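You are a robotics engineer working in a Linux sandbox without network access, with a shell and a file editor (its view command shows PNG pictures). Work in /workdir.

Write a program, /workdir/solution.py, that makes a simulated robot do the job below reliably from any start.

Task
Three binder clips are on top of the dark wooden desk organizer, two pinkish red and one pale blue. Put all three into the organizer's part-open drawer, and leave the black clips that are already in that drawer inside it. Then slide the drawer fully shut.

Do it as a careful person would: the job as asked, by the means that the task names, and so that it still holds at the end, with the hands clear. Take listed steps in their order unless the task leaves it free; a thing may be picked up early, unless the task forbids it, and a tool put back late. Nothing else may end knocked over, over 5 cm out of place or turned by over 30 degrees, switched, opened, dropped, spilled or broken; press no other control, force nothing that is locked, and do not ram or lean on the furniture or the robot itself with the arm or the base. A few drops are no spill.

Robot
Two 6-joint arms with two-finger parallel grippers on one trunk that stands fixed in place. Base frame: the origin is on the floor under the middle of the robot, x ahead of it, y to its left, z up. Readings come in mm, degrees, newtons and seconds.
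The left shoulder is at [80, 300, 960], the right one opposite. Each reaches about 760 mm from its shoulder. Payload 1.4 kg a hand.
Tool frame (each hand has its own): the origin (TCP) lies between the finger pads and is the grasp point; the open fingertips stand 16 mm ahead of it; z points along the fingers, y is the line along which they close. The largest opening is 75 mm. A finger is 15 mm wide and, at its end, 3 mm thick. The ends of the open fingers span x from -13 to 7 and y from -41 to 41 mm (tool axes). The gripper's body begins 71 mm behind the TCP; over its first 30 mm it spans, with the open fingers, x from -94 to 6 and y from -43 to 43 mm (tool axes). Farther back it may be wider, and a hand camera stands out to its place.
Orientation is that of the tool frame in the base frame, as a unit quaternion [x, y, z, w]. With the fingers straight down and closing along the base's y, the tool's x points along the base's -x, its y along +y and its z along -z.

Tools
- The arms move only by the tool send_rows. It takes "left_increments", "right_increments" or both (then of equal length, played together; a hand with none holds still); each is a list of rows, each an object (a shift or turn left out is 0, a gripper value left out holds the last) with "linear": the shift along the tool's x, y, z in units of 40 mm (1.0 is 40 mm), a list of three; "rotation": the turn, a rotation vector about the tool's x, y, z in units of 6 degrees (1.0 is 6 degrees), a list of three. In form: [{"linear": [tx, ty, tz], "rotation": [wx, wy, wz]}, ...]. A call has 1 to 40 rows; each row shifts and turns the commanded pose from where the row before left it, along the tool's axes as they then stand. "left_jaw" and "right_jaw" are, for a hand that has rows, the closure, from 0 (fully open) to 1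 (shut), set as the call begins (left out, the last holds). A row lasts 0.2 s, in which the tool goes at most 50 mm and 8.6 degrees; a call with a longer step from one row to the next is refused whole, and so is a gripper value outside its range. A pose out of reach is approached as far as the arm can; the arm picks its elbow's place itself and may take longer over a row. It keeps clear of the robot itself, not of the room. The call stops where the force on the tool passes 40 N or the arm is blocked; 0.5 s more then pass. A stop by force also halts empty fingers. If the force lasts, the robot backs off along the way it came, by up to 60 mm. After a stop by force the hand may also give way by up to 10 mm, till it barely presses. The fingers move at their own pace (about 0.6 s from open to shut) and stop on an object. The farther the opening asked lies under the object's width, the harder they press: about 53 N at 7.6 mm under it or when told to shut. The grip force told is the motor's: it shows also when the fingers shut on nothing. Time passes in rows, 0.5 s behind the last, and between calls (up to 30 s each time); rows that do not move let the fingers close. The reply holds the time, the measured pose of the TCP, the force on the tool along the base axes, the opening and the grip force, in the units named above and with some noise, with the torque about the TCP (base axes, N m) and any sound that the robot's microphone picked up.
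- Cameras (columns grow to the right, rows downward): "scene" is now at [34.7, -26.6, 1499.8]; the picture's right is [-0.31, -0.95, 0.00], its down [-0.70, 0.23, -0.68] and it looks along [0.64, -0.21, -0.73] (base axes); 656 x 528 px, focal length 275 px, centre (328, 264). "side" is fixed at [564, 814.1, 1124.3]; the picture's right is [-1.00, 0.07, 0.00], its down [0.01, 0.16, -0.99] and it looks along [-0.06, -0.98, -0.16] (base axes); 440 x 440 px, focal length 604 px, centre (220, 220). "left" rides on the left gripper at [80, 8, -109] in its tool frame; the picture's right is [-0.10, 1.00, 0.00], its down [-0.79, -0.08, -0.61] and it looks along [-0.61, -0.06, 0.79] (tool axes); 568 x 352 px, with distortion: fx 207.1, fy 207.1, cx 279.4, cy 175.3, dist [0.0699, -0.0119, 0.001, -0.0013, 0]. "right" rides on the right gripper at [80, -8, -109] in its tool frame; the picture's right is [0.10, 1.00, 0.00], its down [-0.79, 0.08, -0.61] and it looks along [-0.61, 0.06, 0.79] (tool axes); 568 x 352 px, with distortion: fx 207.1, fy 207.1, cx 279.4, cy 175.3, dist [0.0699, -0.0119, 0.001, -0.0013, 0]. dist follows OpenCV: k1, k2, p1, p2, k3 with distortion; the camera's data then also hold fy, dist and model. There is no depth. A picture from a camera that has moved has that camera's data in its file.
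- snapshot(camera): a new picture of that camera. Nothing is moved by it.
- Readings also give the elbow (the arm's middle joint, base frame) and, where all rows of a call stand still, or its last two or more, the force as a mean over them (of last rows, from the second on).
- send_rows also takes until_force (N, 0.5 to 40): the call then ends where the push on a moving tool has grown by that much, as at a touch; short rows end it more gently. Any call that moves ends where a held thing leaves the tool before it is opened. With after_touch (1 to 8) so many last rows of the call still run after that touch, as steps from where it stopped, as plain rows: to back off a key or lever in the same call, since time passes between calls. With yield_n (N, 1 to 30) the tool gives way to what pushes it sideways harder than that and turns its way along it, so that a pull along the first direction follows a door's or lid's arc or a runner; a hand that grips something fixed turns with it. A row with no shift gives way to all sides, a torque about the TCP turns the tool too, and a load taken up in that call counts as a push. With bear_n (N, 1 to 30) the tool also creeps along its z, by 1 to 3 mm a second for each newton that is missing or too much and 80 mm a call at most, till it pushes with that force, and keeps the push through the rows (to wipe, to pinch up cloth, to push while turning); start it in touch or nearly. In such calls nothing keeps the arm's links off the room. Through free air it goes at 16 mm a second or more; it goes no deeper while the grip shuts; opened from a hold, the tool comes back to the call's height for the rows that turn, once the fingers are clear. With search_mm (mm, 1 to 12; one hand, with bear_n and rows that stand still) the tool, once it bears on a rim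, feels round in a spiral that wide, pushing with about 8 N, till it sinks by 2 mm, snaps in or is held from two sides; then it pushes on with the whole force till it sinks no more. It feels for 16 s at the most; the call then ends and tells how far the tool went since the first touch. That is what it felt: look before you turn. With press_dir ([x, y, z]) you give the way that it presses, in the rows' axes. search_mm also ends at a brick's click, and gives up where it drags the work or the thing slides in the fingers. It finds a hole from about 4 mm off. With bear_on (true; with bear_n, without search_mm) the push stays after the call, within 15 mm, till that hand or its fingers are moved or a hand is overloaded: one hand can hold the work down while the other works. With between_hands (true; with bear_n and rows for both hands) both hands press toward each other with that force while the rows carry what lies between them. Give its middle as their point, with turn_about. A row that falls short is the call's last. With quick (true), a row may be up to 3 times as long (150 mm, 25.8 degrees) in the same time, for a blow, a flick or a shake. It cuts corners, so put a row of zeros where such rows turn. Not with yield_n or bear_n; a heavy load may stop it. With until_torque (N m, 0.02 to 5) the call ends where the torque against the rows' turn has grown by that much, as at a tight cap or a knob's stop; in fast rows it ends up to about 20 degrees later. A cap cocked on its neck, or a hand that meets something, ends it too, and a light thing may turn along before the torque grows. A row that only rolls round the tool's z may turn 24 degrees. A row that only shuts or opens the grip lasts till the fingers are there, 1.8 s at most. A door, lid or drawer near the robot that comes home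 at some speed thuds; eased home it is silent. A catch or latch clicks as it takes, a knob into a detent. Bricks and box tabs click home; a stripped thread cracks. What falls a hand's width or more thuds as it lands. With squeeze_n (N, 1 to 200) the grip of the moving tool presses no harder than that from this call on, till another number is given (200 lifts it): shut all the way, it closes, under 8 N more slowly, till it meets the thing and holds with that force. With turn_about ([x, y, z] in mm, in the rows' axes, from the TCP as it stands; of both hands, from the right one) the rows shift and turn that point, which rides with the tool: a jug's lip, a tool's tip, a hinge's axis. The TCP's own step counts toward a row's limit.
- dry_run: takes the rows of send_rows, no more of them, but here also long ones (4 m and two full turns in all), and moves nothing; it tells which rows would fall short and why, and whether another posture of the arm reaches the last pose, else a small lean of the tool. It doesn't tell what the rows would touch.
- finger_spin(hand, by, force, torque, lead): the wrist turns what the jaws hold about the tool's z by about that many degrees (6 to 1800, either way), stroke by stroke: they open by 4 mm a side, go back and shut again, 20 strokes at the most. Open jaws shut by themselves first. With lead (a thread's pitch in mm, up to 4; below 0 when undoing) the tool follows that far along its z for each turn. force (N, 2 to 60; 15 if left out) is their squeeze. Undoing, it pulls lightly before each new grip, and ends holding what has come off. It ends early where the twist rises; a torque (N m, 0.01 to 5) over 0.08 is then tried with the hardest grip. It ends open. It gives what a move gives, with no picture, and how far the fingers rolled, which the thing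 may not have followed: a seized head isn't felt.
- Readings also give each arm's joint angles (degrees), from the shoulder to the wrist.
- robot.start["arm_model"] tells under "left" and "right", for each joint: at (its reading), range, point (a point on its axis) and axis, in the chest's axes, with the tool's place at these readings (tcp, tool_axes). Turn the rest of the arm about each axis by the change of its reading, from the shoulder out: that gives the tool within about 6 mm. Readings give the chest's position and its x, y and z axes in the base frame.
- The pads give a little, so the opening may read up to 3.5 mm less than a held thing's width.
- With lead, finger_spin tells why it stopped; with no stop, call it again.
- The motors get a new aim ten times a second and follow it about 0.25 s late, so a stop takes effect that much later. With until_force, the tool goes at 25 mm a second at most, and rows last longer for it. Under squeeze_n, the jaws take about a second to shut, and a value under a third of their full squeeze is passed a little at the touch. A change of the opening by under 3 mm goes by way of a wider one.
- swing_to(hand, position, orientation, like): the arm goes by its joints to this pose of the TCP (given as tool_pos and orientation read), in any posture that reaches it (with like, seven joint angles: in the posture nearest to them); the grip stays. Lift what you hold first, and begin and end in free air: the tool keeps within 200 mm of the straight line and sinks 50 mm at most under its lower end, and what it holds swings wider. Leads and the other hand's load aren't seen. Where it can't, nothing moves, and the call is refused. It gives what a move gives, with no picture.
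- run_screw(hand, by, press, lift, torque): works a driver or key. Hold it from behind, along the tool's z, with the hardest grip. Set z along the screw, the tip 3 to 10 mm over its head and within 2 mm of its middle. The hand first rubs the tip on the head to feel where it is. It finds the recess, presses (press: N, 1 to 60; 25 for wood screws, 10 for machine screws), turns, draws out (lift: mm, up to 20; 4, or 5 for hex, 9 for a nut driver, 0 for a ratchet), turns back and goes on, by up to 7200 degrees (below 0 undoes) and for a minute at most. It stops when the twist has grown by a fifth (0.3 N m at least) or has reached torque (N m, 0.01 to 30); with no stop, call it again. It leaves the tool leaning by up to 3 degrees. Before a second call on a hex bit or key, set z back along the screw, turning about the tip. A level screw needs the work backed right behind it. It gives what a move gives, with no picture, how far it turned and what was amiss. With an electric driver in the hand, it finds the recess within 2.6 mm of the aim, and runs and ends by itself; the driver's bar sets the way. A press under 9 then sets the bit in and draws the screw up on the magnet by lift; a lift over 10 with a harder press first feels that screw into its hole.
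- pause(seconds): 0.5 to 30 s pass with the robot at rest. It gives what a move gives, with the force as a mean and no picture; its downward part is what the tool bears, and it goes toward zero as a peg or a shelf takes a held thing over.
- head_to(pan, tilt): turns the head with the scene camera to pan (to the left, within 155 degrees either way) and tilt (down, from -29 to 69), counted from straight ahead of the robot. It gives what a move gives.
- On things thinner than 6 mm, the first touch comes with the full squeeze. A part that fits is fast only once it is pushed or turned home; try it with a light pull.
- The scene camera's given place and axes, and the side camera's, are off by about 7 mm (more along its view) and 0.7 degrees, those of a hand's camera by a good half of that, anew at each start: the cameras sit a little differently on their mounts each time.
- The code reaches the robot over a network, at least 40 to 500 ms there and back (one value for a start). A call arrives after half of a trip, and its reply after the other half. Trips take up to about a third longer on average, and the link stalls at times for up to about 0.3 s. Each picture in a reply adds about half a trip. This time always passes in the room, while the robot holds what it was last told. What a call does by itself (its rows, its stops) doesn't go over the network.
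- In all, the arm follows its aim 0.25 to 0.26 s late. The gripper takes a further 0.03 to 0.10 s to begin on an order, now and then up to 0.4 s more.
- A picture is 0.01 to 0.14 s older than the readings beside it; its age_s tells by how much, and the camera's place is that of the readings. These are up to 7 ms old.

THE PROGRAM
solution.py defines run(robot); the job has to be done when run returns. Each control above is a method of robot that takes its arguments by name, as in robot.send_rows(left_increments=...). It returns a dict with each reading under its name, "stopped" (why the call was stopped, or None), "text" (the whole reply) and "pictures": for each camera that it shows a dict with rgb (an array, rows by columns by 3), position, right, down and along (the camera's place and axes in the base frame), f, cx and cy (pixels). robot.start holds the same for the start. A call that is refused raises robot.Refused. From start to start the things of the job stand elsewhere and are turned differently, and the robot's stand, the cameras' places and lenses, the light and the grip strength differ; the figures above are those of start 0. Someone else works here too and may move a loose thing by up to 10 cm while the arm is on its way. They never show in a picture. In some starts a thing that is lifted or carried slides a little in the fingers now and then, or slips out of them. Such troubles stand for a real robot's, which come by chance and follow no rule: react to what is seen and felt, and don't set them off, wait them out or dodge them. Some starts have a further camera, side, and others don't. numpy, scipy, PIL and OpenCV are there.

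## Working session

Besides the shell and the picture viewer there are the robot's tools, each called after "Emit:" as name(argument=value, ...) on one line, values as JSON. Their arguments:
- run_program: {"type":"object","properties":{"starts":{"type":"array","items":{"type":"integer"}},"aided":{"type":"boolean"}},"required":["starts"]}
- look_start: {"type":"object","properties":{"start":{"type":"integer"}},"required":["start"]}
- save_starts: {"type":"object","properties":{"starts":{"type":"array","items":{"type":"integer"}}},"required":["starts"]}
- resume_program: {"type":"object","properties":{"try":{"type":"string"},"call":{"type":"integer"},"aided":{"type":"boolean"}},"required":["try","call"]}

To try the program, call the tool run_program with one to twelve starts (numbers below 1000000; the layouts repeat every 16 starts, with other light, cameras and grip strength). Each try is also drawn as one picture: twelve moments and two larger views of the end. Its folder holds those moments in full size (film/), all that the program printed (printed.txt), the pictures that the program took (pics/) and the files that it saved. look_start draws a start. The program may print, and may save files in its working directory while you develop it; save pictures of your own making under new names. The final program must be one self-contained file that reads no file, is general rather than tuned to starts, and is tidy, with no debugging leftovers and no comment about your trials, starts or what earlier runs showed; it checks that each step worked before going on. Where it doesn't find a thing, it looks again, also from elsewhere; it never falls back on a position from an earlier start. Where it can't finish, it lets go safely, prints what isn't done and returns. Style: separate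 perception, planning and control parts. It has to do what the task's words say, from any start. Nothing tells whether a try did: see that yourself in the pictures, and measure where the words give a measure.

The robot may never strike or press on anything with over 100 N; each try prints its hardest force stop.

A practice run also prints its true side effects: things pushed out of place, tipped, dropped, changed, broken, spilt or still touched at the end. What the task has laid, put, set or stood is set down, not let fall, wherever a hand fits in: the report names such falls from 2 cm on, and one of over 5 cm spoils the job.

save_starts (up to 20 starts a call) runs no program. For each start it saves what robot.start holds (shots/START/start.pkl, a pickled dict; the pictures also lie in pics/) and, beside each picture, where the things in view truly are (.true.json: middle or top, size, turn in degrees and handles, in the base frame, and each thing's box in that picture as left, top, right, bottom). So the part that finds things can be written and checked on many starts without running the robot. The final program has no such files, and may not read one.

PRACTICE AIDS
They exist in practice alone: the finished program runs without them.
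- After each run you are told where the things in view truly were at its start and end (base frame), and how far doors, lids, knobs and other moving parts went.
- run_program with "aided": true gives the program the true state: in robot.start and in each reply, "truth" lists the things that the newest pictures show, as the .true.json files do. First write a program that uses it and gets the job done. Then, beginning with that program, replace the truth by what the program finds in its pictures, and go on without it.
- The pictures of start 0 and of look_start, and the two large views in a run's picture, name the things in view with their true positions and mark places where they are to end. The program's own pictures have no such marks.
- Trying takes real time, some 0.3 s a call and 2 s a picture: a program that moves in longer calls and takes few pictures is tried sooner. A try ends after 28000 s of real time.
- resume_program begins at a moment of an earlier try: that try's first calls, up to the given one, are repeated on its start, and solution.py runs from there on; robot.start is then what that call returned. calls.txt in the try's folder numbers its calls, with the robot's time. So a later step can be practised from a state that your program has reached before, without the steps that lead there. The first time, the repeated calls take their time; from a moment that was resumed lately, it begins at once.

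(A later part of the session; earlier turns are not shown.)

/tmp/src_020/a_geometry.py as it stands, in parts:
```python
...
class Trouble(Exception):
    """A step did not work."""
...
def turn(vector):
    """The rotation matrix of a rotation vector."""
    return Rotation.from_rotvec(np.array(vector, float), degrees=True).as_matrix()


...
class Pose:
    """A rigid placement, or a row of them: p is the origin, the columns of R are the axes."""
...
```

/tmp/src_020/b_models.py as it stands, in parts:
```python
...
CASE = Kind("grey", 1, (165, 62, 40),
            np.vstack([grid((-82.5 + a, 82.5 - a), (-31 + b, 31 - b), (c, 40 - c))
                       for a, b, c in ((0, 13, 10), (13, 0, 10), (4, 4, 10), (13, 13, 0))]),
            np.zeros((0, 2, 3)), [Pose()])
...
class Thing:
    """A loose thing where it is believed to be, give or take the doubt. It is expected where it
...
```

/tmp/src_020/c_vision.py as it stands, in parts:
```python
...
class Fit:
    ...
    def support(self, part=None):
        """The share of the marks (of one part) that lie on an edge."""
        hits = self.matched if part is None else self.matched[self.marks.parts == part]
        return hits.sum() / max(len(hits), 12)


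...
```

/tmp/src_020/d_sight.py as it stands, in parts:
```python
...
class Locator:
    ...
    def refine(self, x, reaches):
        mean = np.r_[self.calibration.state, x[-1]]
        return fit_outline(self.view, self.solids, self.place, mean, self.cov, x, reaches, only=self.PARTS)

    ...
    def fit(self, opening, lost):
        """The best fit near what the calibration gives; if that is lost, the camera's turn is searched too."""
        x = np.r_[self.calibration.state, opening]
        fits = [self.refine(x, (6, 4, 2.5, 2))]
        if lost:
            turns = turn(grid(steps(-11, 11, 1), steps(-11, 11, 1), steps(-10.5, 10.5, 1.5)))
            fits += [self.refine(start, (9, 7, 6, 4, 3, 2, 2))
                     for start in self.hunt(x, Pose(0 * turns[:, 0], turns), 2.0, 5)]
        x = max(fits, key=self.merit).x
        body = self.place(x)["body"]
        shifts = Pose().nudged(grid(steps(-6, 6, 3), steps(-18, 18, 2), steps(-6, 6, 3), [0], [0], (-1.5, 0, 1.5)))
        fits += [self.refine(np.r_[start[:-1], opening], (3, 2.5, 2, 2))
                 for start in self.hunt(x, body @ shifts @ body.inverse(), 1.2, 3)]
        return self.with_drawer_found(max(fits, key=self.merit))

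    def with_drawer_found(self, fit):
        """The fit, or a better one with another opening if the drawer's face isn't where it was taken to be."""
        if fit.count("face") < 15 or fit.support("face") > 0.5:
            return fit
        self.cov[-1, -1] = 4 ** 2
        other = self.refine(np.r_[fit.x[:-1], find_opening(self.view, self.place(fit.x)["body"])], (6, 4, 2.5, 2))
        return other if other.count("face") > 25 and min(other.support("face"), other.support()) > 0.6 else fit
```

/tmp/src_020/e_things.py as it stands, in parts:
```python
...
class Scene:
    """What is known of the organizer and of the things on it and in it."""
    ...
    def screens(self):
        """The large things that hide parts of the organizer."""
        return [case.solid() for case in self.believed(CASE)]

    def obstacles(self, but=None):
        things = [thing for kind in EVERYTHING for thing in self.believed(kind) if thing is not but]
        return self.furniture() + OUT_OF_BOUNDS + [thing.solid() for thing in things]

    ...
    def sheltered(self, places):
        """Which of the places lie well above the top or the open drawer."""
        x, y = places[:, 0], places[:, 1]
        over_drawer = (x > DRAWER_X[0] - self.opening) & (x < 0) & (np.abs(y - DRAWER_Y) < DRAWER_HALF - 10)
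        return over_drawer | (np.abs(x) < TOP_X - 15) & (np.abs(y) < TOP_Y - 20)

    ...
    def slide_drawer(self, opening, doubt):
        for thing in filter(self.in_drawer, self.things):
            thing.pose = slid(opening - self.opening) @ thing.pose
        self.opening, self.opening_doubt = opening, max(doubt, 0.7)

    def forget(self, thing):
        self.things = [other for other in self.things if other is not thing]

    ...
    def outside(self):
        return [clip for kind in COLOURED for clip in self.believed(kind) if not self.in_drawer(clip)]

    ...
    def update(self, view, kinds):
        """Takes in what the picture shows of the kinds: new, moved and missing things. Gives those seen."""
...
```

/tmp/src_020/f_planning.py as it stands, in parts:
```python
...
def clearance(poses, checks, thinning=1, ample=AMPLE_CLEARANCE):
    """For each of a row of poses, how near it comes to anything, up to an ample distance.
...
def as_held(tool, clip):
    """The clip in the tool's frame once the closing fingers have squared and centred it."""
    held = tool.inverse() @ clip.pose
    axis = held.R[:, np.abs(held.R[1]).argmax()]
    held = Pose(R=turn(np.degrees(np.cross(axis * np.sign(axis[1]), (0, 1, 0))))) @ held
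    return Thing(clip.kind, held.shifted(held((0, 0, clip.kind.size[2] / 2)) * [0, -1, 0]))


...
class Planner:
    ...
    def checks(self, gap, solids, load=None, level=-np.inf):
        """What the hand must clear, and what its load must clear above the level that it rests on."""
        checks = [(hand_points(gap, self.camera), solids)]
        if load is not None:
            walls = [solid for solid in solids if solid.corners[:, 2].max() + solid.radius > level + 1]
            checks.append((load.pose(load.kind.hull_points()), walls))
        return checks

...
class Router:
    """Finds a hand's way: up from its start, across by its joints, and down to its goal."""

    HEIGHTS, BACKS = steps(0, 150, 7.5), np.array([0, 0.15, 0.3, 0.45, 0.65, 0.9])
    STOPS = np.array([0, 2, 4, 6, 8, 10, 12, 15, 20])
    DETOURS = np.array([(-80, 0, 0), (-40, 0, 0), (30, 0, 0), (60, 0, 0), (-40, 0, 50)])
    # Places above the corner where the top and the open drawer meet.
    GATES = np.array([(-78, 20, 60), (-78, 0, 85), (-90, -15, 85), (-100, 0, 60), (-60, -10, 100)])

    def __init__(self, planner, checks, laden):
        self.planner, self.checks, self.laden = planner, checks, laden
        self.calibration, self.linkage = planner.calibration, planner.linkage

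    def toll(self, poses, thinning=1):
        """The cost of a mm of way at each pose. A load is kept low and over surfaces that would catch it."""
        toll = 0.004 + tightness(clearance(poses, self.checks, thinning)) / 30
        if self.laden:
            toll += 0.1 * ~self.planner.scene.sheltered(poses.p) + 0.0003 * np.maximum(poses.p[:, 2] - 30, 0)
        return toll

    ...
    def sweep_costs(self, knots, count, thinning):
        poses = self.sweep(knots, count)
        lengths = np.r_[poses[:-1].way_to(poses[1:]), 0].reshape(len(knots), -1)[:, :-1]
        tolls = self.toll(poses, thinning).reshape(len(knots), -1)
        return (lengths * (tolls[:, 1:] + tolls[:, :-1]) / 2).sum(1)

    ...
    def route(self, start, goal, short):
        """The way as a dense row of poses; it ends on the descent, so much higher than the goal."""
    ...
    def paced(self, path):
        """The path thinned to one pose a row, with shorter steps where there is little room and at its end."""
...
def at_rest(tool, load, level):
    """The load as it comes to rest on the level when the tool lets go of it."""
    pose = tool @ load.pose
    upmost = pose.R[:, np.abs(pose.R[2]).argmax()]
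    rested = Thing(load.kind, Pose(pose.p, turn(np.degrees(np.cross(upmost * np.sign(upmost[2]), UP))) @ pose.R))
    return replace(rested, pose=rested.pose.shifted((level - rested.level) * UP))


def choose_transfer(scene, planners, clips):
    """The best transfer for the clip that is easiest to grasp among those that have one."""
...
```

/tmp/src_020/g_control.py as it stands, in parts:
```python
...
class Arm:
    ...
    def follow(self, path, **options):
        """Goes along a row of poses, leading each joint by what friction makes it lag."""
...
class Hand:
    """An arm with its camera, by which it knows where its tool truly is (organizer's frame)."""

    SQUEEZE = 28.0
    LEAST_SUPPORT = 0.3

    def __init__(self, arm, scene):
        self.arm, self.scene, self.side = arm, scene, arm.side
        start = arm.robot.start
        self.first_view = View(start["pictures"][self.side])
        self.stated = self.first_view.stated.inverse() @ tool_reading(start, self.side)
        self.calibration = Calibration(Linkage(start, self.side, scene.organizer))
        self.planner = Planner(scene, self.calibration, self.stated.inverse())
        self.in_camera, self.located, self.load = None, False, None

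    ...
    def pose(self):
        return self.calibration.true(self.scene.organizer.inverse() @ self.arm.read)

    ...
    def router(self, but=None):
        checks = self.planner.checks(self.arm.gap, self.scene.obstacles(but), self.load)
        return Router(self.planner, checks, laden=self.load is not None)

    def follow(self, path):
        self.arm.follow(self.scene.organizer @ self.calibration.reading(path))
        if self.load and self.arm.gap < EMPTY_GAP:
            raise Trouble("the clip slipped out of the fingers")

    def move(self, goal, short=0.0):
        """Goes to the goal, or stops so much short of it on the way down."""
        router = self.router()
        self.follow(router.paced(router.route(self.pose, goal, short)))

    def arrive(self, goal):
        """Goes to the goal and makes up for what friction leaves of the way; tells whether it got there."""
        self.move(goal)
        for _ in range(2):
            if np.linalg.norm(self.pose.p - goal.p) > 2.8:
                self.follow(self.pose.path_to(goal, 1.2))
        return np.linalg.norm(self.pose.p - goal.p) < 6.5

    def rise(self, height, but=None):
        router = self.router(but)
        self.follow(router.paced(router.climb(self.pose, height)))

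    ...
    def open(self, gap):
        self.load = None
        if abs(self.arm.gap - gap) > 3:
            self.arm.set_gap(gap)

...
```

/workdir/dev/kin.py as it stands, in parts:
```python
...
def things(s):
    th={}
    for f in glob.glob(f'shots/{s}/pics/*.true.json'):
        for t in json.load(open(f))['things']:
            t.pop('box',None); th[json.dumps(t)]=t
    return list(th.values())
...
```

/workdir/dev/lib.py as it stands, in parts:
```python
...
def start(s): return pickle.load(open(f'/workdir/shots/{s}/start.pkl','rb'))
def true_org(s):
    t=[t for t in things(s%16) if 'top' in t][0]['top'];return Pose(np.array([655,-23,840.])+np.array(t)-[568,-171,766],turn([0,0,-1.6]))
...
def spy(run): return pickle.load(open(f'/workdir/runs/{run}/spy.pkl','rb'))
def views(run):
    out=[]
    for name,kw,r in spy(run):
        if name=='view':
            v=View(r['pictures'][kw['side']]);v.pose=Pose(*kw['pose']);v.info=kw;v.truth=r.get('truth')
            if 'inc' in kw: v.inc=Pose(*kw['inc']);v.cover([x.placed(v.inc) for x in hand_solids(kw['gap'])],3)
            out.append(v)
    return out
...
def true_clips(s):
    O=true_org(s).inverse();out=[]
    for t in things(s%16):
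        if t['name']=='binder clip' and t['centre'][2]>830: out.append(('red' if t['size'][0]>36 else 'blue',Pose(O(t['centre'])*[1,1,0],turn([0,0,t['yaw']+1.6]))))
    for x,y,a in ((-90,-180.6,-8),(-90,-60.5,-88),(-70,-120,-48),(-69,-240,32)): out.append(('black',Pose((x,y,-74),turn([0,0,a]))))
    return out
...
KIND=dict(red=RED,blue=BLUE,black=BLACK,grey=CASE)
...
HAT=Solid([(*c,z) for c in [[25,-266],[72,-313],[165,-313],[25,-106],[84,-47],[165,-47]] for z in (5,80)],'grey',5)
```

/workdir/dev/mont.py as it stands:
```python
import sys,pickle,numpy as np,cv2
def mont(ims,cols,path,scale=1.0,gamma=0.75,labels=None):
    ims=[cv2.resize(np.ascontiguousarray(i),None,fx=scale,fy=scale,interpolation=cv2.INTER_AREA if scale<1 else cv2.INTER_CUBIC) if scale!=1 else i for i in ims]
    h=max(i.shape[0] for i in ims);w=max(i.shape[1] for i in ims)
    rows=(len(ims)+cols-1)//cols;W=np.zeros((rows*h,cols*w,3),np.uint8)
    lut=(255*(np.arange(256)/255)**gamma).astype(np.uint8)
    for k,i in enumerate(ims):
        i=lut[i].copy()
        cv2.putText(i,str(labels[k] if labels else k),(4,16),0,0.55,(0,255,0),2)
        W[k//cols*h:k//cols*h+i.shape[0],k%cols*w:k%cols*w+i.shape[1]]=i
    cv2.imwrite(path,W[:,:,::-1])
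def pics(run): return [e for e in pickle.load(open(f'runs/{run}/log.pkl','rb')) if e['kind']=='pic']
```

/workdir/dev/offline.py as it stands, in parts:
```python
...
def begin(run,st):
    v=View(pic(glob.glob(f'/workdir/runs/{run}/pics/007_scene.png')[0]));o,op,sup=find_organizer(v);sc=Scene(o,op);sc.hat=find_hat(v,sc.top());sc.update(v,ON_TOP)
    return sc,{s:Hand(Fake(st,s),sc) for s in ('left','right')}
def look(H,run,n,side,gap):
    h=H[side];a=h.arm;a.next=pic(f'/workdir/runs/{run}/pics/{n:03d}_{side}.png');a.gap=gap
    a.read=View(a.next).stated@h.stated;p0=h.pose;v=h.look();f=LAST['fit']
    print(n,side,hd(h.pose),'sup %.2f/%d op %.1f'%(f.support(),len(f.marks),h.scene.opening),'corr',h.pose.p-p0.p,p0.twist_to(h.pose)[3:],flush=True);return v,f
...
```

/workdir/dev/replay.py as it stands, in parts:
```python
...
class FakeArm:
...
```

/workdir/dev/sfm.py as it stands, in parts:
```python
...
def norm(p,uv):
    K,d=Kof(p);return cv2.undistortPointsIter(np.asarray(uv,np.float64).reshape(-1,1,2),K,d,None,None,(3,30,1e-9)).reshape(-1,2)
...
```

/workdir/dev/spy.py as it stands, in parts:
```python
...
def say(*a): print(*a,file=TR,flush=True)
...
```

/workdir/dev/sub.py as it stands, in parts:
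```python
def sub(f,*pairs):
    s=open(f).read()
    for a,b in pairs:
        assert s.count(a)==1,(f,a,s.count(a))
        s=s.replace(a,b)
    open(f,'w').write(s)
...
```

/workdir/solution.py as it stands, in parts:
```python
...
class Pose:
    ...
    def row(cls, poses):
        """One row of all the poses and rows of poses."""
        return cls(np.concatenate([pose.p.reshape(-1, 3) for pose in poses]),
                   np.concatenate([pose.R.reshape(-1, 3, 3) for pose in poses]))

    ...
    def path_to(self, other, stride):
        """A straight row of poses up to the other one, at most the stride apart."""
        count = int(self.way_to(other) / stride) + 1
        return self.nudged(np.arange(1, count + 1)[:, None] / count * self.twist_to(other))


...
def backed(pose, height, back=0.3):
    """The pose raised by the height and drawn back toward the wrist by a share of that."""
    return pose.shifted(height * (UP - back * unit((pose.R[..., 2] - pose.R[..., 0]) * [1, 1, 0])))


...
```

View /workdir/v/a.png

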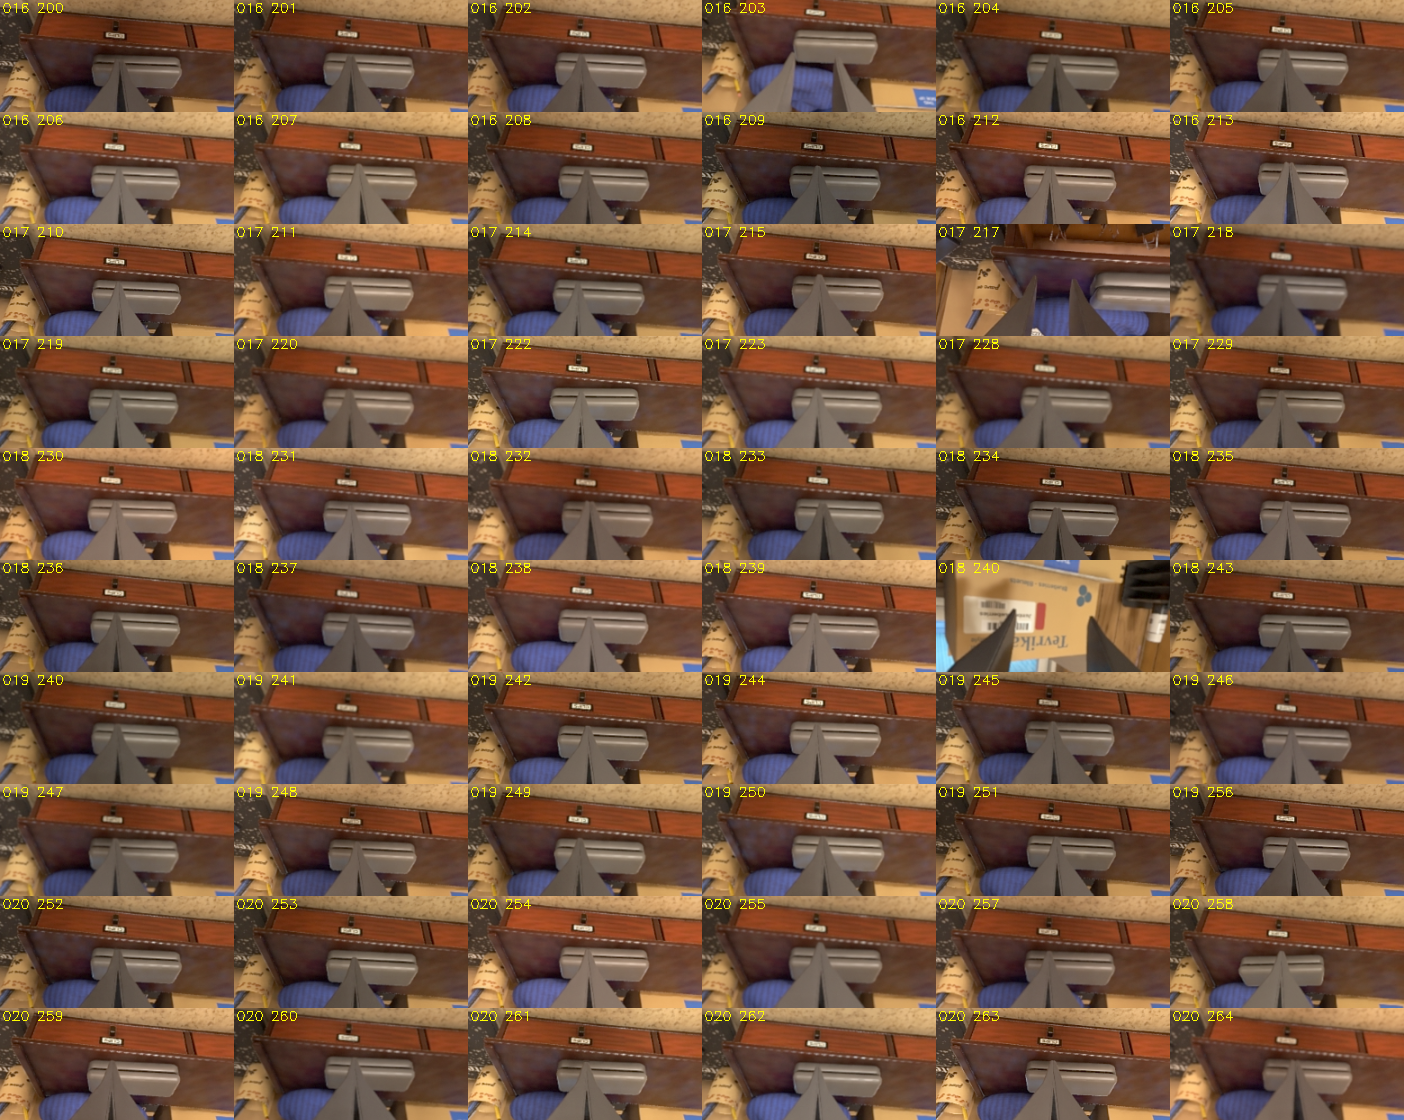

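```bash
cd /workdir; cat > dev/r258d.py <<'E'
import sys; sys.path.insert(0,'/workdir/dev')
from offline import *
import copy,io,contextlib
run='020_start258';sc,H=begin(run,spy('022_start258')[0][2])
for n,g in ((10,75),(13,75),(91,75),(94,75),(99,0)): look(H,run,n,'right',g)
sc.slide_drawer(7,5);look(H,run,101,'right',0);h=H['right']
for n in (107,117,127,142):
    c0=(h.calibration.state.copy(),h.calibration.cov.copy(),h.calibration.anchor);out=[]
    for prior in (0,1,2,3,4,5,6,8,12):
        h.calibration.state,h.calibration.cov,h.calibration.anchor=c0[0].copy(),c0[1].copy(),c0[2];sc.slide_drawer(prior,5)
        with contextlib.redirect_stdout(io.StringIO()): v,f=look(H,run,n,'right',0)
        out.append('%d:%.1f(%.2f)'%(prior,sc.opening,f.support('face')))
    print(n,*out);h.calibration.state,h.calibration.cov,h.calibration.anchor=c0
E
python3 dev/r258d.py; for f in runs/019*/trace.txt; do sed -n '/STOWED/,$p' $f | grep '^V\|go' | sed -n '2p;4p;5p' | cut -c1-95 | sed 's/ right//; s/sup//; s/  */ /g' | tr '\n' '|'; echo; done; grep -n "def find_opening" -A16 src/c_vision.py; grep -n "def fit_outline" -A48 src/c_vision.py
```

```text
10 right [-218.31 -164.94  129.78] h-7 t17 sup 0.77/284 op 80.7 corr [ 13.7  -16.25 -20.48] [-1.88  4.09 -2.18]
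13 right [-148.52 -167.13   73.07] h56 t16 sup 0.46/180 op 80.6 corr [-1.28  1.46  2.26] [ 0.12 -0.92  0.24]
91 right [-148.66 -172.51   71.93] h59 t15 sup 0.52/177 op 80.6 corr [ 0.44 -1.92  0.81] [-0.05 -0.22 -0.16]
94 right [-137.65 -148.89   62.08] h-50 t15 sup 0.58/183 op 80.8 corr [2.27 3.8  1.6 ] [-0.28 -0.17  0.15]
99 right [-214.2  -184.31  -63.81] h-1 t59 sup 0.65/186 op 97.5 corr [  0.37   5.49 -11.25] [ 0.24  0.06 -0.82]
101 right [-131.5  -184.49  -58.34] h-1 t58 sup 0.60/261 op 21.9 corr [-0.5   4.42 -0.34] [ 0.19  0.34 -0.23]
107 0:-0.2(0.91) 1:-0.2(0.91) 2:-0.2(0.91) 3:6.5(0.59) 4:6.5(0.59) 5:6.5(0.59) 6:6.6(0.59) 8:6.7(0.59) 12:6.7(0.59)
117 0:-0.4(0.99) 1:-0.4(0.99) 2:-0.3(0.96) 3:6.7(0.57) 4:6.8(0.57) 5:6.8(0.57) 6:6.7(0.57) 8:6.9(0.57) 12:6.9(0.57)
127 0:-0.4(0.97) 1:-0.3(0.96) 2:-0.3(0.96) 3:7.1(0.58) 4:7.1(0.58) 5:7.1(0.58) 6:7.2(0.58) 8:7.2(0.58) 12:7.3(0.58)
142 0:-0.4(0.94) 1:-0.4(0.92) 2:-0.4(0.92) 3:6.8(0.56) 4:6.8(0.56) 5:6.9(0.56) 6:6.9(0.56) 8:7.0(0.56) 12:7.1(0.56)
V25 [-210.2 -177.4 -50.4] h0 t60 0.59/232 op 80.4 corr [2.2 1.8 0.9] |V26 [-118.2 -177.5 -53.2] h0 t59 0.85/252 op 13.3 corr [-1.8 1.3 -0.1] | go 44 [-105.9 -178.2 -59.7] h0 t57 err [-9. -0.2 -9.6] gap 0.2|
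V26 [-214.4 -118.7 -50.9] h0 t60 0.69/283 op 80.5 corr [ 0.1 -0.6 -0.1] |V27 [-121.1 -116.4 -52.5] h-1 t59 0.74/323 op 15.6 corr [-1.9 1.9 0.4] | go 49 [-107.4 -118.6 -58.7] h-0 t58 err [-10.6 -0.6 -8.7] gap 0.0|
V20 [-202.4 -183.4 -59.9] h0 t60 0.78/175 op 80.7 corr [11.2 5. -8.7] |V21 [-123.7 -187. -57.9] h1 t58 0.80/249 op 19.7 corr [-3.7 1.6 -0.9] | go 56 [-106.6 -187. -59. ] h-0 t58 err [-9.8 1. -9. ] gap 0.4|
V25 [-210.6 -187.1 -49.1] h-0 t60 0.68/212 op 81.0 corr [1.6 1.5 1.6] |V26 [-117.6 -186.2 -52.8] h0 t59 0.76/276 op 13.4 corr [-2.2 1.2 -0.2] | go 42 [-106.2 -186.9 -58.8] h0 t57 err [-9.4 1.1 -8.8] gap 0.0|
V30 [-209.5 -107.3 -53.3] h0 t60 0.82/286 op 80.2 corr [ 3. 0. -1.2] |V31 [-121.4 -106. -54.2] h0 t59 0.82/329 op 16.4 corr [-3.3 2.1 0. ] | go 50 [-107.2 -106.2 -60.9] h0 t57 err [-10.4 1.8 -10.9] gap 0.0|
V25 [-214.1 -188.7 -52.8] h0 t60 0.83/184 op 81.3 corr [ 0.9 0.3 -0.5] |V26 [-118.7 -186.8 -54.9] h0 t59 0.78/242 op 13.7 corr [-1.2 2.3 -1. ] | go 45 [-105.9 -186.8 -59.6] h-0 t58 err [-9. 1.2 -9.5] gap 0.4|
V25 [-209.7 -108.8 -51.2] h-0 t60 0.78/282 op 80.2 corr [ 2.3 -0.3 -0. ] |V26 [-117.6 -106. -51.9] h-0 t59 0.73/341 op 12.9 corr [-1.8 2.2 0.1] | go 42 [-106.2 -106.6 -54.6] h-0 t58 err [-9.4 1.4 -4.5] gap 0.0|
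V20 [-210.6 -117.7 -54. ] h0 t60 0.79/230 op 80.3 corr [ 2.9 0.8 -1.5] |V21 [-117.6 -116.1 -54.9] h0 t59 0.75/323 op 9.6 corr [-0.8 2.4 -1.3] | go 43 [-104.8 -117.8 -55.9] h1 t59 err [-7.9 0.2 -5.9] gap 0.1|
V27 [-214.7 -119.6 -49. ] h-0 t60 0.57/294 op 80.8 corr [ 0.3 -1. 1.3] |V28 [-121.9 -117.1 -55.7] h-0 t59 0.72/316 op 17.2 corr [-3.5 2.6 -0.2] | go 52 [-106.8 -117.6 -57.1] h-0 t58 err [-9.9 0.4 -7. ] gap 0.0|
V38 [-210.5 -118.2 -50.7] h-0 t60 0.58/293 op 80.9 corr [2.4 0.1 0.3] |V39 [-118.9 -115.7 -52.3] h0 t59 0.82/324 op 14.0 corr [-2. 2.6 -0.4] | go 45 [-106.3 -116.3 -55. ] h-0 t58 err [-9.5 1.7 -5. ] gap 0.2|
V20 [-211.9 -189.3 -52.9] h1 t60 0.86/219 op 80.9 corr [ 1.5 -0.2 -1.6] |V21 [-119.1 -186.2 -53.2] h0 t59 0.91/259 op 14.8 corr [-2.9 1.8 -0.6] | go 45 [-106.1 -186.7 -56.6] h0 t58 err [-9.2 1.3 -6.6] gap 0.1|
V26 [-213.1 -178.1 -51.8] h0 t60 0.86/215 op 81.0 corr [0.6 0.5 0.8] |V27 [-120.9 -177.6 -53.8] h0 t59 0.86/245 op 16.5 corr [-2.6 0.8 0.7] | go 49 [-105.8 -177.9 -60. ] h1 t58 err [-9. 0.1 -9.9] gap 0.3|
225:def find_opening(view, body):
226-    """How far the drawer stands open, roughly, when the organizer is at body in the camera's frame."""
227-    def score(opening):
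228-        marks = outline_marks(view, ORGANIZER, organizer_parts(body, opening), only=["face"])
229-        marks = marks[view.shows(marks.pixels)]
230-        return edge_offsets(view, marks, 2)[1].mean() if len(marks) > 15 else 0.0
231-    return max(steps(0, DRAWER_TRAVEL, 5), key=score)
232-
233-
234-def find_organizer(view):
235-    """Searches a picture of the head camera; gives the organizer's pose (base frame), the drawer's
236-    opening and the fit's support."""
237-    camera = view.stated.inverse()
238-
239-    def pose(x):
240-        return Pose(x[:3], turn(UP * x[3]))
241-
179:def fit_outline(view, solids, place, mean, cov, x=None, reaches=(6, 4, 2.5, 2), **marking):
180-    """Refines the numbers x for which place(x) gives the parts' poses in the camera's frame."""
181-    x = np.array(mean if x is None else x, float)
182-    prior = np.linalg.inv(cov)
183-    for reach in reaches:
184-        marks = outline_marks(view, solids, place(x), **marking)
185-        marks = marks[view.shows(marks.pixels, 4)]
186-        if not len(marks):
187-            return Fit(x, cov, marks, np.zeros(0, bool))
188-        offsets, found = edge_offsets(view, marks, reach)
189-        slopes = np.array([((view.project(marks.carried(place(x + nudge))) - marks.pixels) * marks.normals).sum(1)
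190-                           for nudge in 0.01 * np.eye(len(x))]).T / 0.01
191-        change = np.zeros(len(x))
192-        for scale in reach * np.array([1, 0.6, 0.4, 0.3, 0.3, 0.3]):
193-            weights = found / (1 + ((offsets - slopes @ change) / scale) ** 2) ** 2 / 1.2 ** 2
194-            information = slopes.T @ (slopes * weights[:, None]) + prior
195-            change = np.linalg.solve(information, slopes.T @ (weights * offsets) + prior @ (mean - x))
196-        x = x + change
197-    return Fit(x, np.linalg.inv(information), marks, found & (np.abs(offsets - slopes @ change) < 1.0))
198-
199-
200-def best_placements(view, marks, rotations, shifts, blur, count):
201-    """Indices of the placements of the marks (camera's frame) under which they best meet edges."""
202-    tint, scores, middles = view.blurred(blur), [], []
203-    for k in range(0, len(shifts), 2000):
204-        pixels = view.project(marks.points @ rotations[k:k + 2000].transpose(0, 2, 1) + shifts[k:k + 2000, None])
205-        across = 1.5 * blur * marks.normals
206-        change = view.nearest(tint, pixels + across) - view.nearest(tint, pixels - across)
207-        strength = np.tanh(((change * marks.contrast).sum(-1) - 2 * shadow_signs(view, marks, pixels)) / 25)
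208-        scores.append((strength * view.shows(pixels)).sum(1))
209-        middles.append(pixels[:, ::max(1, len(marks) // 8)])
210-    scores, middles, best = np.concatenate(scores), np.concatenate(middles), []
211-    for _ in range(count):
212-        best.append(scores.argmax())
213-        scores[np.abs(middles - middles[best[-1]]).max((1, 2)) < 3 * blur] = -np.inf
214-    return best
215-
216-
217-def slid(opening):
218-    return Pose((-opening, 0, 0))
219-
220-
221-def organizer_parts(body, opening):
222-    return {"body": body, "loose": body, "drawer": body @ slid(opening), "face": body @ slid(opening)}
223-
224-
225-def find_opening(view, body):
226-    """How far the drawer stands open, roughly, when the organizer is at body in the camera's frame."""
227-    def score(opening):
```

```bash
cd /workdir; python3 - <<'E'
exec(open('dev/sub.py').read())
sub('src/d_sight.py',
("""        return self.with_drawer_found(max(fits, key=self.merit))
""","""        return self.with_drawer_found(self.with_drawer_tried_nearby(max(fits, key=self.merit)))

    def with_drawer_tried_nearby(self, fit):
        \"\"\"The best of the fit and its neighbours, if the opening is in doubt: the face's edges run close
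        beside each other and are easily mistaken.\"\"\"
        shifts = (-7, 7) if self.cov[-1, -1] > 3 ** 2 else ()
        others = [self.refine(np.r_[fit.x[:-1], fit.x[-1] + shift], (3, 2.5, 2, 2)) for shift in shifts]
        return max([fit, *others], key=self.merit)
"""))
sub('src/f_planning.py',
("""    GATES = np.array([(-78, 20, 60), (-78, 0, 85), (-90, -15, 85), (-100, 0, 60), (-60, -10, 100)])

    def __init__(self, planner, checks, laden):
        self.planner, self.checks, self.laden = planner, checks, laden
""","""    GATES = np.array([(-78, 20, 60), (-78, 0, 110), (-95, -15, 105), (-100, 0, 60), (-60, -10, 110), (-112, 5, 60)])
    # The berth given to the glasses case on the way across, where the arm keeps less well to its path.
    BERTH = 28.0

    def __init__(self, planner, gap, load, but):
        self.planner, self.laden = planner, load is not None
        self.checks = planner.checks(gap, planner.scene.obstacles(but), load)
        self.case_checks = planner.checks(gap, planner.scene.screens(), load)
"""),
("""        tolls = self.toll(poses, thinning).reshape(len(knots), -1)
""","""        crowding = self.BERTH - clearance(poses, self.case_checks, max(thinning, 3), self.BERTH)
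        tolls = (self.toll(poses, thinning) + (crowding / 33) ** 2).reshape(len(knots), -1)
"""))
sub('src/g_control.py',
("""        checks = self.planner.checks(self.arm.gap, self.scene.obstacles(but), self.load)
        return Router(self.planner, checks, laden=self.load is not None)
""","""        return Router(self.planner, self.arm.gap, self.load, but)
"""),
("""        \"\"\"Goes to the goal, or stops so much short of it on the way down.\"\"\"
        router = self.router()
        self.follow(router.paced(router.route(self.pose, goal, short)))
""","""        \"\"\"Goes to the goal, or stops so much short of it on the way down.

        Where it ends far off its way, it has come to bear on something: it lifts off and looks first.
        \"\"\"
        for _ in range(3):
            router = self.router()
            path = router.paced(router.route(self.pose, goal, short))
            self.follow(path)
            if np.linalg.norm(self.pose.p - path.p[-1]) < self.MOST_STRAY:
                return
            self.rise(30)
            self.scene.update(self.look(), (CASE,))
        raise Trouble("something is in the hand's way")
"""),
("""    LEAST_SUPPORT = 0.3
""","""    LEAST_SUPPORT = 0.3
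    MOST_STRAY = 22.0
"""))
E
grep -n "Router(" src/*.py dev/*.py; python3 dev/r258d.py | tail -4
cat > dev/routes.py <<'E'
import sys; sys.path.insert(0,'/workdir/dev')
from lib import *
from replay import FakeArm
NEW=Router.GATES.copy();OLD=np.array([(-78, 20, 60), (-78, 0, 85), (-90, -15, 85), (-100, 0, 60), (-60, -10, 100)])
rows=[]
for s in map(int,sys.argv[1:]):
    st=start(s);sc=Scene(true_org(s),80);sc.hat=[HAT];sc.things=[Thing(KIND[c],p) for c,p in true_clips(s)]+[Thing(CASE,Pose((-45.1,-105.3,0),turn([0,0,93.6])))]
    H={k:Hand(FakeArm(st,k),sc) for k in ('left','right')};PL={k:h.planner for k,h in H.items()}
    for _ in range(3):
        w=choose_transfer(sc,PL,sc.outside());sc.forget(w.clip);load=as_held(w.grasp.tool,w.clip);out=[]
        for G,B in ((OLD,1.),(NEW,28.)):
            Router.GATES,Router.BERTH=G,B;r=Router(PL[w.side],w.grasp.width,load,None);t=time.time();P=r.route(w.grasp.tool,w.setting,75);t=time.time()-t
            d=np.linalg.norm(np.diff(P.p,axis=0),axis=1);out.append((clearance(P,r.case_checks,ample=60.).min(),d[~sc.sheltered(P.p[1:])].sum(),P.p[:,0].min(),P.p[:,2].max(),t))
        print(s,w.side,'drawer' if w.spots[0,2]<0 else 'relay ',*(np.round(o,1) for o in out),flush=True)
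        sc.things.append(at_rest(w.setting,load,w.spots[0,2]))
E
ls shots | tr '\n' ' '; python3 dev/routes.py 0 1 2 3 > /tmp/r1.txt & python3 dev/routes.py 4 5 6 7 > /tmp/r2.txt; wait; cat /tmp/r1.txt /tmp/r2.txt
```

```text
src/g_control.py:133:        return Router(self.planner, self.arm.gap, self.load, but)
dev/plans.py:29:        cl=clearance(Pose.row([P]),p.checks(g.width+12,sol,load,lv))[0];rt=Router(p,p.checks(g.width,sol,load),True)
107 0:-0.2(0.91) 1:-0.2(0.91) 2:-0.2(0.91) 3:-0.3(0.91) 4:-0.3(0.91) 5:-0.3(0.91) 6:-0.3(0.91) 8:-0.3(0.91) 12:-0.3(0.91)
117 0:-0.4(0.99) 1:-0.4(0.99) 2:-0.5(0.99) 3:-0.5(0.96) 4:-0.5(0.99) 5:-0.5(0.96) 6:-0.5(0.96) 8:-0.4(0.99) 12:-0.4(0.99)
127 0:-0.3(0.96) 1:-0.3(0.97) 2:-0.5(0.97) 3:-0.3(0.97) 4:-0.3(0.94) 5:-0.3(0.96) 6:-0.3(0.94) 8:-0.4(0.96) 12:-0.4(0.96)
142 0:-0.5(0.92) 1:-0.7(0.91) 2:-0.4(0.92) 3:-0.8(0.91) 4:-0.5(0.89) 5:-0.5(0.91) 6:-0.5(0.92) 8:-0.5(0.91) 12:-0.5(0.92)
0 1 10 11 12 13 14 15 2 3 4 5 6 7 8 9 0 left drawer [   7.6   61.2 -155.1   98.1    0.4] [  22.4   81.6 -155.1  105.     0.5]
0 right drawer [  10.2    0.  -137.4   86.     0.5] [  25.2    0.  -143.1  112.9    0.7]
0 left relay  [ 50.9   0.  -68.2 108.3   0.2] [ 50.9   0.  -68.2 108.3   0.2]
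1 right drawer [  11.4    0.  -137.3  100.     0.4] [  13.2    0.  -142.9  120.6    0.4]
1 left relay  [ 60.    0.  -69.1 116.6   0.4] [ 60.    0.  -69.1 116.6   0.4]
1 right drawer [  14.4    0.  -137.8  100.     0.6] [  28.1    0.  -143.4  112.3    0.3]
2 left drawer [   8.7   31.8 -138.9   85.     0.8] [  16.9   65.1 -138.9  144.2    0.6]
2 left drawer [   9.5    0.  -135.2  100.     0.4] [  31.9   68.3 -163.2  119.     0.4]
2 left drawer [   9.3   15.1 -126.9  100.     0.3] [  22.3   12.1 -126.9  121.1    0.3]
3 right drawer [  12.4    0.  -133.8  100.     0.3] [  34.5    0.  -139.5  121.5    0.5]
3 right drawer [  15.4    0.  -132.8  100.     0.4] [  22.9    0.  -138.4  116.     0.6]
3 left drawer [  11.5   17.  -138.2  100.     0.6] [  24.7   17.8 -143.8  123.4    0.6]
4 right drawer [  12.8   34.8 -136.8  100.     0.5] [  26.8   35.5 -142.4  121.9    0.5]
4 left drawer [   7.1   65.9 -132.3   60.     0.5] [  24.9   92.7 -134.5   63.5    0.5]
4 left relay  [ 20.    0.  -78.  107.1   0.4] [ 20.    0.  -78.  107.1   0.5]
5 left relay  [ 56.1   0.  -73.2 110.2   0.3] [ 56.1   0.  -73.2 110.2   0.4]
5 right drawer [  10.2    0.  -138.2   85.8    0.4] [  22.9    2.6 -139.8  121.2    0.5]
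5 right drawer [  11.2   27.8 -123.9  100.     0.4] [  26.1   28.2 -123.9  121.1    0.3]
6 left drawer [   8.3    0.  -136.6  100.     0.4] [  22.2    0.  -142.2  116.7    0.5]
6 left drawer [  13.6   13.2 -151.3  100.     0.5] [  19.2   40.  -151.3  110.     0.4]
6 left relay  [ 50.7   0.  -74.1 113.3   0.3] [ 50.7   0.  -74.1 113.3   0.4]
7 right drawer [  12.5   36.3 -133.2  100.     0.5] [  32.1   39.4 -138.8  119.7    0.4]
7 right drawer [  14.     0.  -136.7  100.     0.7] [  27.6    0.  -142.3  114.1    0.4]
7 left relay  [ 15.5   0.  -78.  114.4   0.4] [ 60.    0.  -70.5 114.4   0.3]
```

```bash
cd /workdir; for f in runs/01[6-9]*/trace.txt; do tail -n +3 $f | grep '^     |.*gre' | cut -c1-70 | sed "s#^#${f:5:12}#"; done; cat dev/inject.py | head -40
cat > dev/heldup.py <<'E'


# test only: the case is unknown to the first laden route, which is sent low over its corner
_route=Router.route;ONCE=[1]
def route(s,start,goal,short):
    if s.laden and ONCE and goal.p[2]<0:
        ONCE.pop();up=backed(start,60,0);over=Pose((-68,-70,110),goal.R);low=Pose((-68,-70,45),goal.R);say('INJECT low on the case')
        return Pose.row([start.path_to(up,3),up.path_to(over,3),over.path_to(low,3)])
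    return _route(s,start,goal,short)
Router.route=route
E
cat src/*.py dev/spy.py dev/heldup.py > solution.py
```

```text
_follow=Hand.follow;INJ={}
def follow(s,path):
    if s.load is not None and len(path)>14 and not INJ:
        u=float(np.asarray(s.arm.robot.start['pictures']['scene']['rgb'],float).sum())%97/97;n=int(3+u*u*0.75*(len(path)-3));INJ[0]=1
        _follow(s,path[:n]);say('INJECT at',n,'of',len(path),hd(s.pose));print('test drop at',s.pose.p.round())
        s.arm.set_gap(s.arm.gap+14);s.arm.set_gap(0,rows=8)
        raise Trouble('the held thing left the tool')
    return _follow(s,path)
Hand.follow=follow
```

Emit:
run_program(starts=[2,3], aided=true)

```text
start 2: the program ran to its end; ended at 402 s after 92 calls; force stops 0; side effects: none; picture: runs/026_start2/film.png
truly, at the start (base frame, mm): binder clip middle [698.0, 284.0, 858.0], turned -138.0 degrees; clip drawer top [568.0, -121.0, 766.0], turned -92.0 degrees; binder clip middle [618.0, 220.0, 858.0], turned 175.0 degrees; binder clip middle [681.0, 151.0, 858.0], turned 37.0 degrees; clip drawer middle [539.0, -120.0, 782.0], slid to 80.0 (shut 0.0, open 110.0); glasses case lid middle [607.0, -77.0, 870.0], turned to -0.0 degrees (shut 0.0, open 100.0); binder clip middle [560.0, -151.0, 784.0], turned -10.0 degrees; glasses case middle [607.0, -77.0, 850.0], turned -88.0 degrees; binder clip middle [563.0, -31.0, 784.0], turned -90.0 degrees; binder clip middle [582.0, -91.0, 784.0], turned -50.0 degrees; binder clip middle [579.0, -211.0, 784.0], turned 30.0 degrees
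truly, at the end (base frame, mm): binder clip middle [617.0, -110.0, 784.0], turned 174.0 degrees; binder clip middle [621.0, -71.0, 784.0], turned 170.0 degrees; binder clip middle [607.0, -25.0, 784.0], turned 89.0 degrees; clip drawer middle [619.0, -122.0, 782.0], slid to 0.0 (shut 0.0, open 110.0); staple remover middle [641.0, -407.0, 800.0], turned -160.0 degrees
truly, parts that move: clip drawer slides from 0 (shut) to 110 (open) mm: 80 at the start, -0 to 80 on the way, 0 at the end; glasses case lid turns from 0 (shut) to 100 (open) degrees: -0 at the start, -0 to -0 on the way, -0 at the end; stamp drawer slides from 0 (shut) to 110 (open) mm: 0 at the start, 0 to 0 on the way, 0 at the end; writing board slides from 0 (shut) to 300 (open) mm: 0 at the start, 0 to 0 on the way, 0 at the end; berry box wall-side flap turns from -88 (shut) to 175 (open) degrees: 22 at the start, 22 to 22 on the way, 22 at the end; berry box rear flap turns from -88 (shut) to 175 (open) degrees: -0 at the start, -0 to -0 on the way, -0 at the end
Done: the three clips are in the drawer and it is shut.

start 3: the program ran to its end; ended at 429 s after 95 calls; force stops 0; side effects: none; picture: runs/026_start3/film.png
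truly, at the start (base frame, mm): binder clip middle [713.0, 90.0, 858.0], turned -141.0 degrees; clip drawer top [568.0, -171.0, 766.0], turned -92.0 degrees; binder clip middle [633.0, 17.0, 858.0], turned 9.0 degrees; binder clip middle [640.0, 85.0, 858.0], turned -166.0 degrees; clip drawer middle [539.0, -170.0, 782.0], slid to 80.0 (shut 0.0, open 110.0); glasses case lid middle [607.0, -127.0, 870.0], turned to -0.0 degrees (shut 0.0, open 100.0); binder clip middle [560.0, -201.0, 784.0], turned -10.0 degrees; glasses case middle [607.0, -127.0, 850.0], turned -88.0 degrees; binder clip middle [563.0, -81.0, 784.0], turned -90.0 degrees; binder clip middle [582.0, -141.0, 784.0], turned -50.0 degrees; binder clip middle [579.0, -261.0, 784.0], turned 30.0 degrees; stamp drawer middle [627.0, 128.0, 782.0], slid to 0.0 (shut 0.0, open 110.0)
truly, at the end (base frame, mm): binder clip middle [604.0, -71.0, 784.0], turned -97.0 degrees; clip drawer top [648.0, -173.0, 766.0], turned -92.0 degrees; binder clip middle [611.0, -241.0, 784.0], turned 0.0 degrees; binder clip middle [611.0, -129.0, 784.0], turned 179.0 degrees; clip drawer middle [619.0, -172.0, 782.0], slid to 0.0 (shut 0.0, open 110.0); staple remover middle [641.0, -457.0, 800.0], turned -160.0 degrees
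truly, parts that move: clip drawer slides from 0 (shut) to 110 (open) mm: 80 at the start, -0 to 80 on the way, 0 at the end; glasses case lid turns from 0 (shut) to 100 (open) degrees: -0 at the start, -0 to -0 on the way, -0 at the end; stamp drawer slides from 0 (shut) to 110 (open) mm: 0 at the start, 0 to 0 on the way, 0 at the end; writing board slides from 0 (shut) to 300 (open) mm: 0 at the start, 0 to 0 on the way, 0 at the end
Done: the three clips are in the drawer and it is shut.
```

```bash
cd /workdir; for s in 2 3; do grep -A11 INJECT runs/026_start$s/trace.txt | cut -c1-130; echo; done; python3 - <<'E'
import sys; sys.path.insert(0,'/workdir/dev')
from lib import *
for s in (2,3):
    out=[]
    for v in views(f'026_start{s}'):
        for t in v.truth or []:
            if t['name']=='glasses case':
                k=(*np.round(t['centre'][:2]).tolist(),round(t['yaw']))
                if k not in out: out.append(k)
    print(s,out)
E
```

```text
INJECT low on the case
   go 27 [-64.4 -70.4  79.3] h-8 t45 err [ 3.6 -0.4 34.3] gap 17.2
   go 8 [-79.5 -67.9 106.5] h-7 t44 err [-1.7  1.2 -2.9] gap 17.2
V5 left [-77.7 -67.5 104.2] h-7 t44 sup 0.51/65 op 80.6 corr [ 1.8  0.4 -2.2] 
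     | 
   go 13 [-145.3  -96.1   42.7] h-6 t40 err [-1.2  1.5  0.1] gap 17.2
V6 left [-146.4  -97.4   42. ] h-6 t40 sup 0.87/283 op 80.8 corr [-1.  -1.2 -0.8] load [-0.1  0.   0.8]
     | red[ 24 123   0] y39 d1.8, bla[ -71 -119  -74] y122 d2.9, bla[ -72 -241  -74] y31 d3.4
  setting [-122.3  -99.9  -31.8] h-6 t40 clear 5.7 fall 3.0
   go 9 [-132.  -100.    -2.2] h-6 t40 err [-0.8 -1.1 -0.4] gap 17.2
V7 left [-132.8 -100.6   -2.3] h-6 t40 sup 0.71/341 op 80.4 corr [-0.8 -0.5 -0.1] 
   go 8 [-121.  -100.   -28.7] h-6 t40 err [ 1.3 -0.1  3.1] gap 17.2

INJECT low on the case
   go 21 [-57.3 -63.8  67.3] h2 t39 err [10.7  6.2 22.3] gap 17.6
   go 8 [-59.2 -66.   88.4] h1 t38 err [-2.  -2.2 -8.9] gap 17.6
V5 right [-59.4 -66.4  87.7] h1 t38 sup 0.74/84 op 80.3 corr [-0.2 -0.4 -0.7] 
     | 
   go 16 [-130.6 -218.9   34.4] h0 t35 err [0.4 1.1 0.6] gap 17.6
V6 right [-132.  -216.    33.7] h0 t35 sup 0.71/230 op 80.6 corr [-1.5  2.9 -0.7] load [-1.6 -0.  -0.2]
     | red[-21 107   0] y15 d2.1, bla[ -71 -120  -74] y129 d2.1, bla[ -72 -240  -74] y30 d2.5, bla[-90 -58 -74] y91 d2.7
  setting [-120.8 -220.   -42.2] h0 t35 clear 6.1 fall 3.0
   go 9 [-127.2 -220.8  -13.2] h-0 t35 err [-1.9 -0.9 -0.9] gap 17.6
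V7 right [-127.6 -220.3  -12.5] h0 t35 sup 0.71/303 op 80.5 corr [-0.4  0.5  0.6] 
   go 8 [-121.1 -220.2  -42.9] h-1 t35 err [-0.3 -0.2 -0.6] gap 17.6

2 [(607.0, -77.0, -88), (623.0, -90.0, -92)]
3 [(607.0, -127.0, -88), (618.0, -123.0, -91)]
```

```bash
cd /workdir; cat src/*.py > solution.py; cp -r src /tmp/src_027; awk 'length>120' solution.py | wc -l; grep -c "INJECT\|Spy\|pickle" solution.py
```

```text
0
0
```

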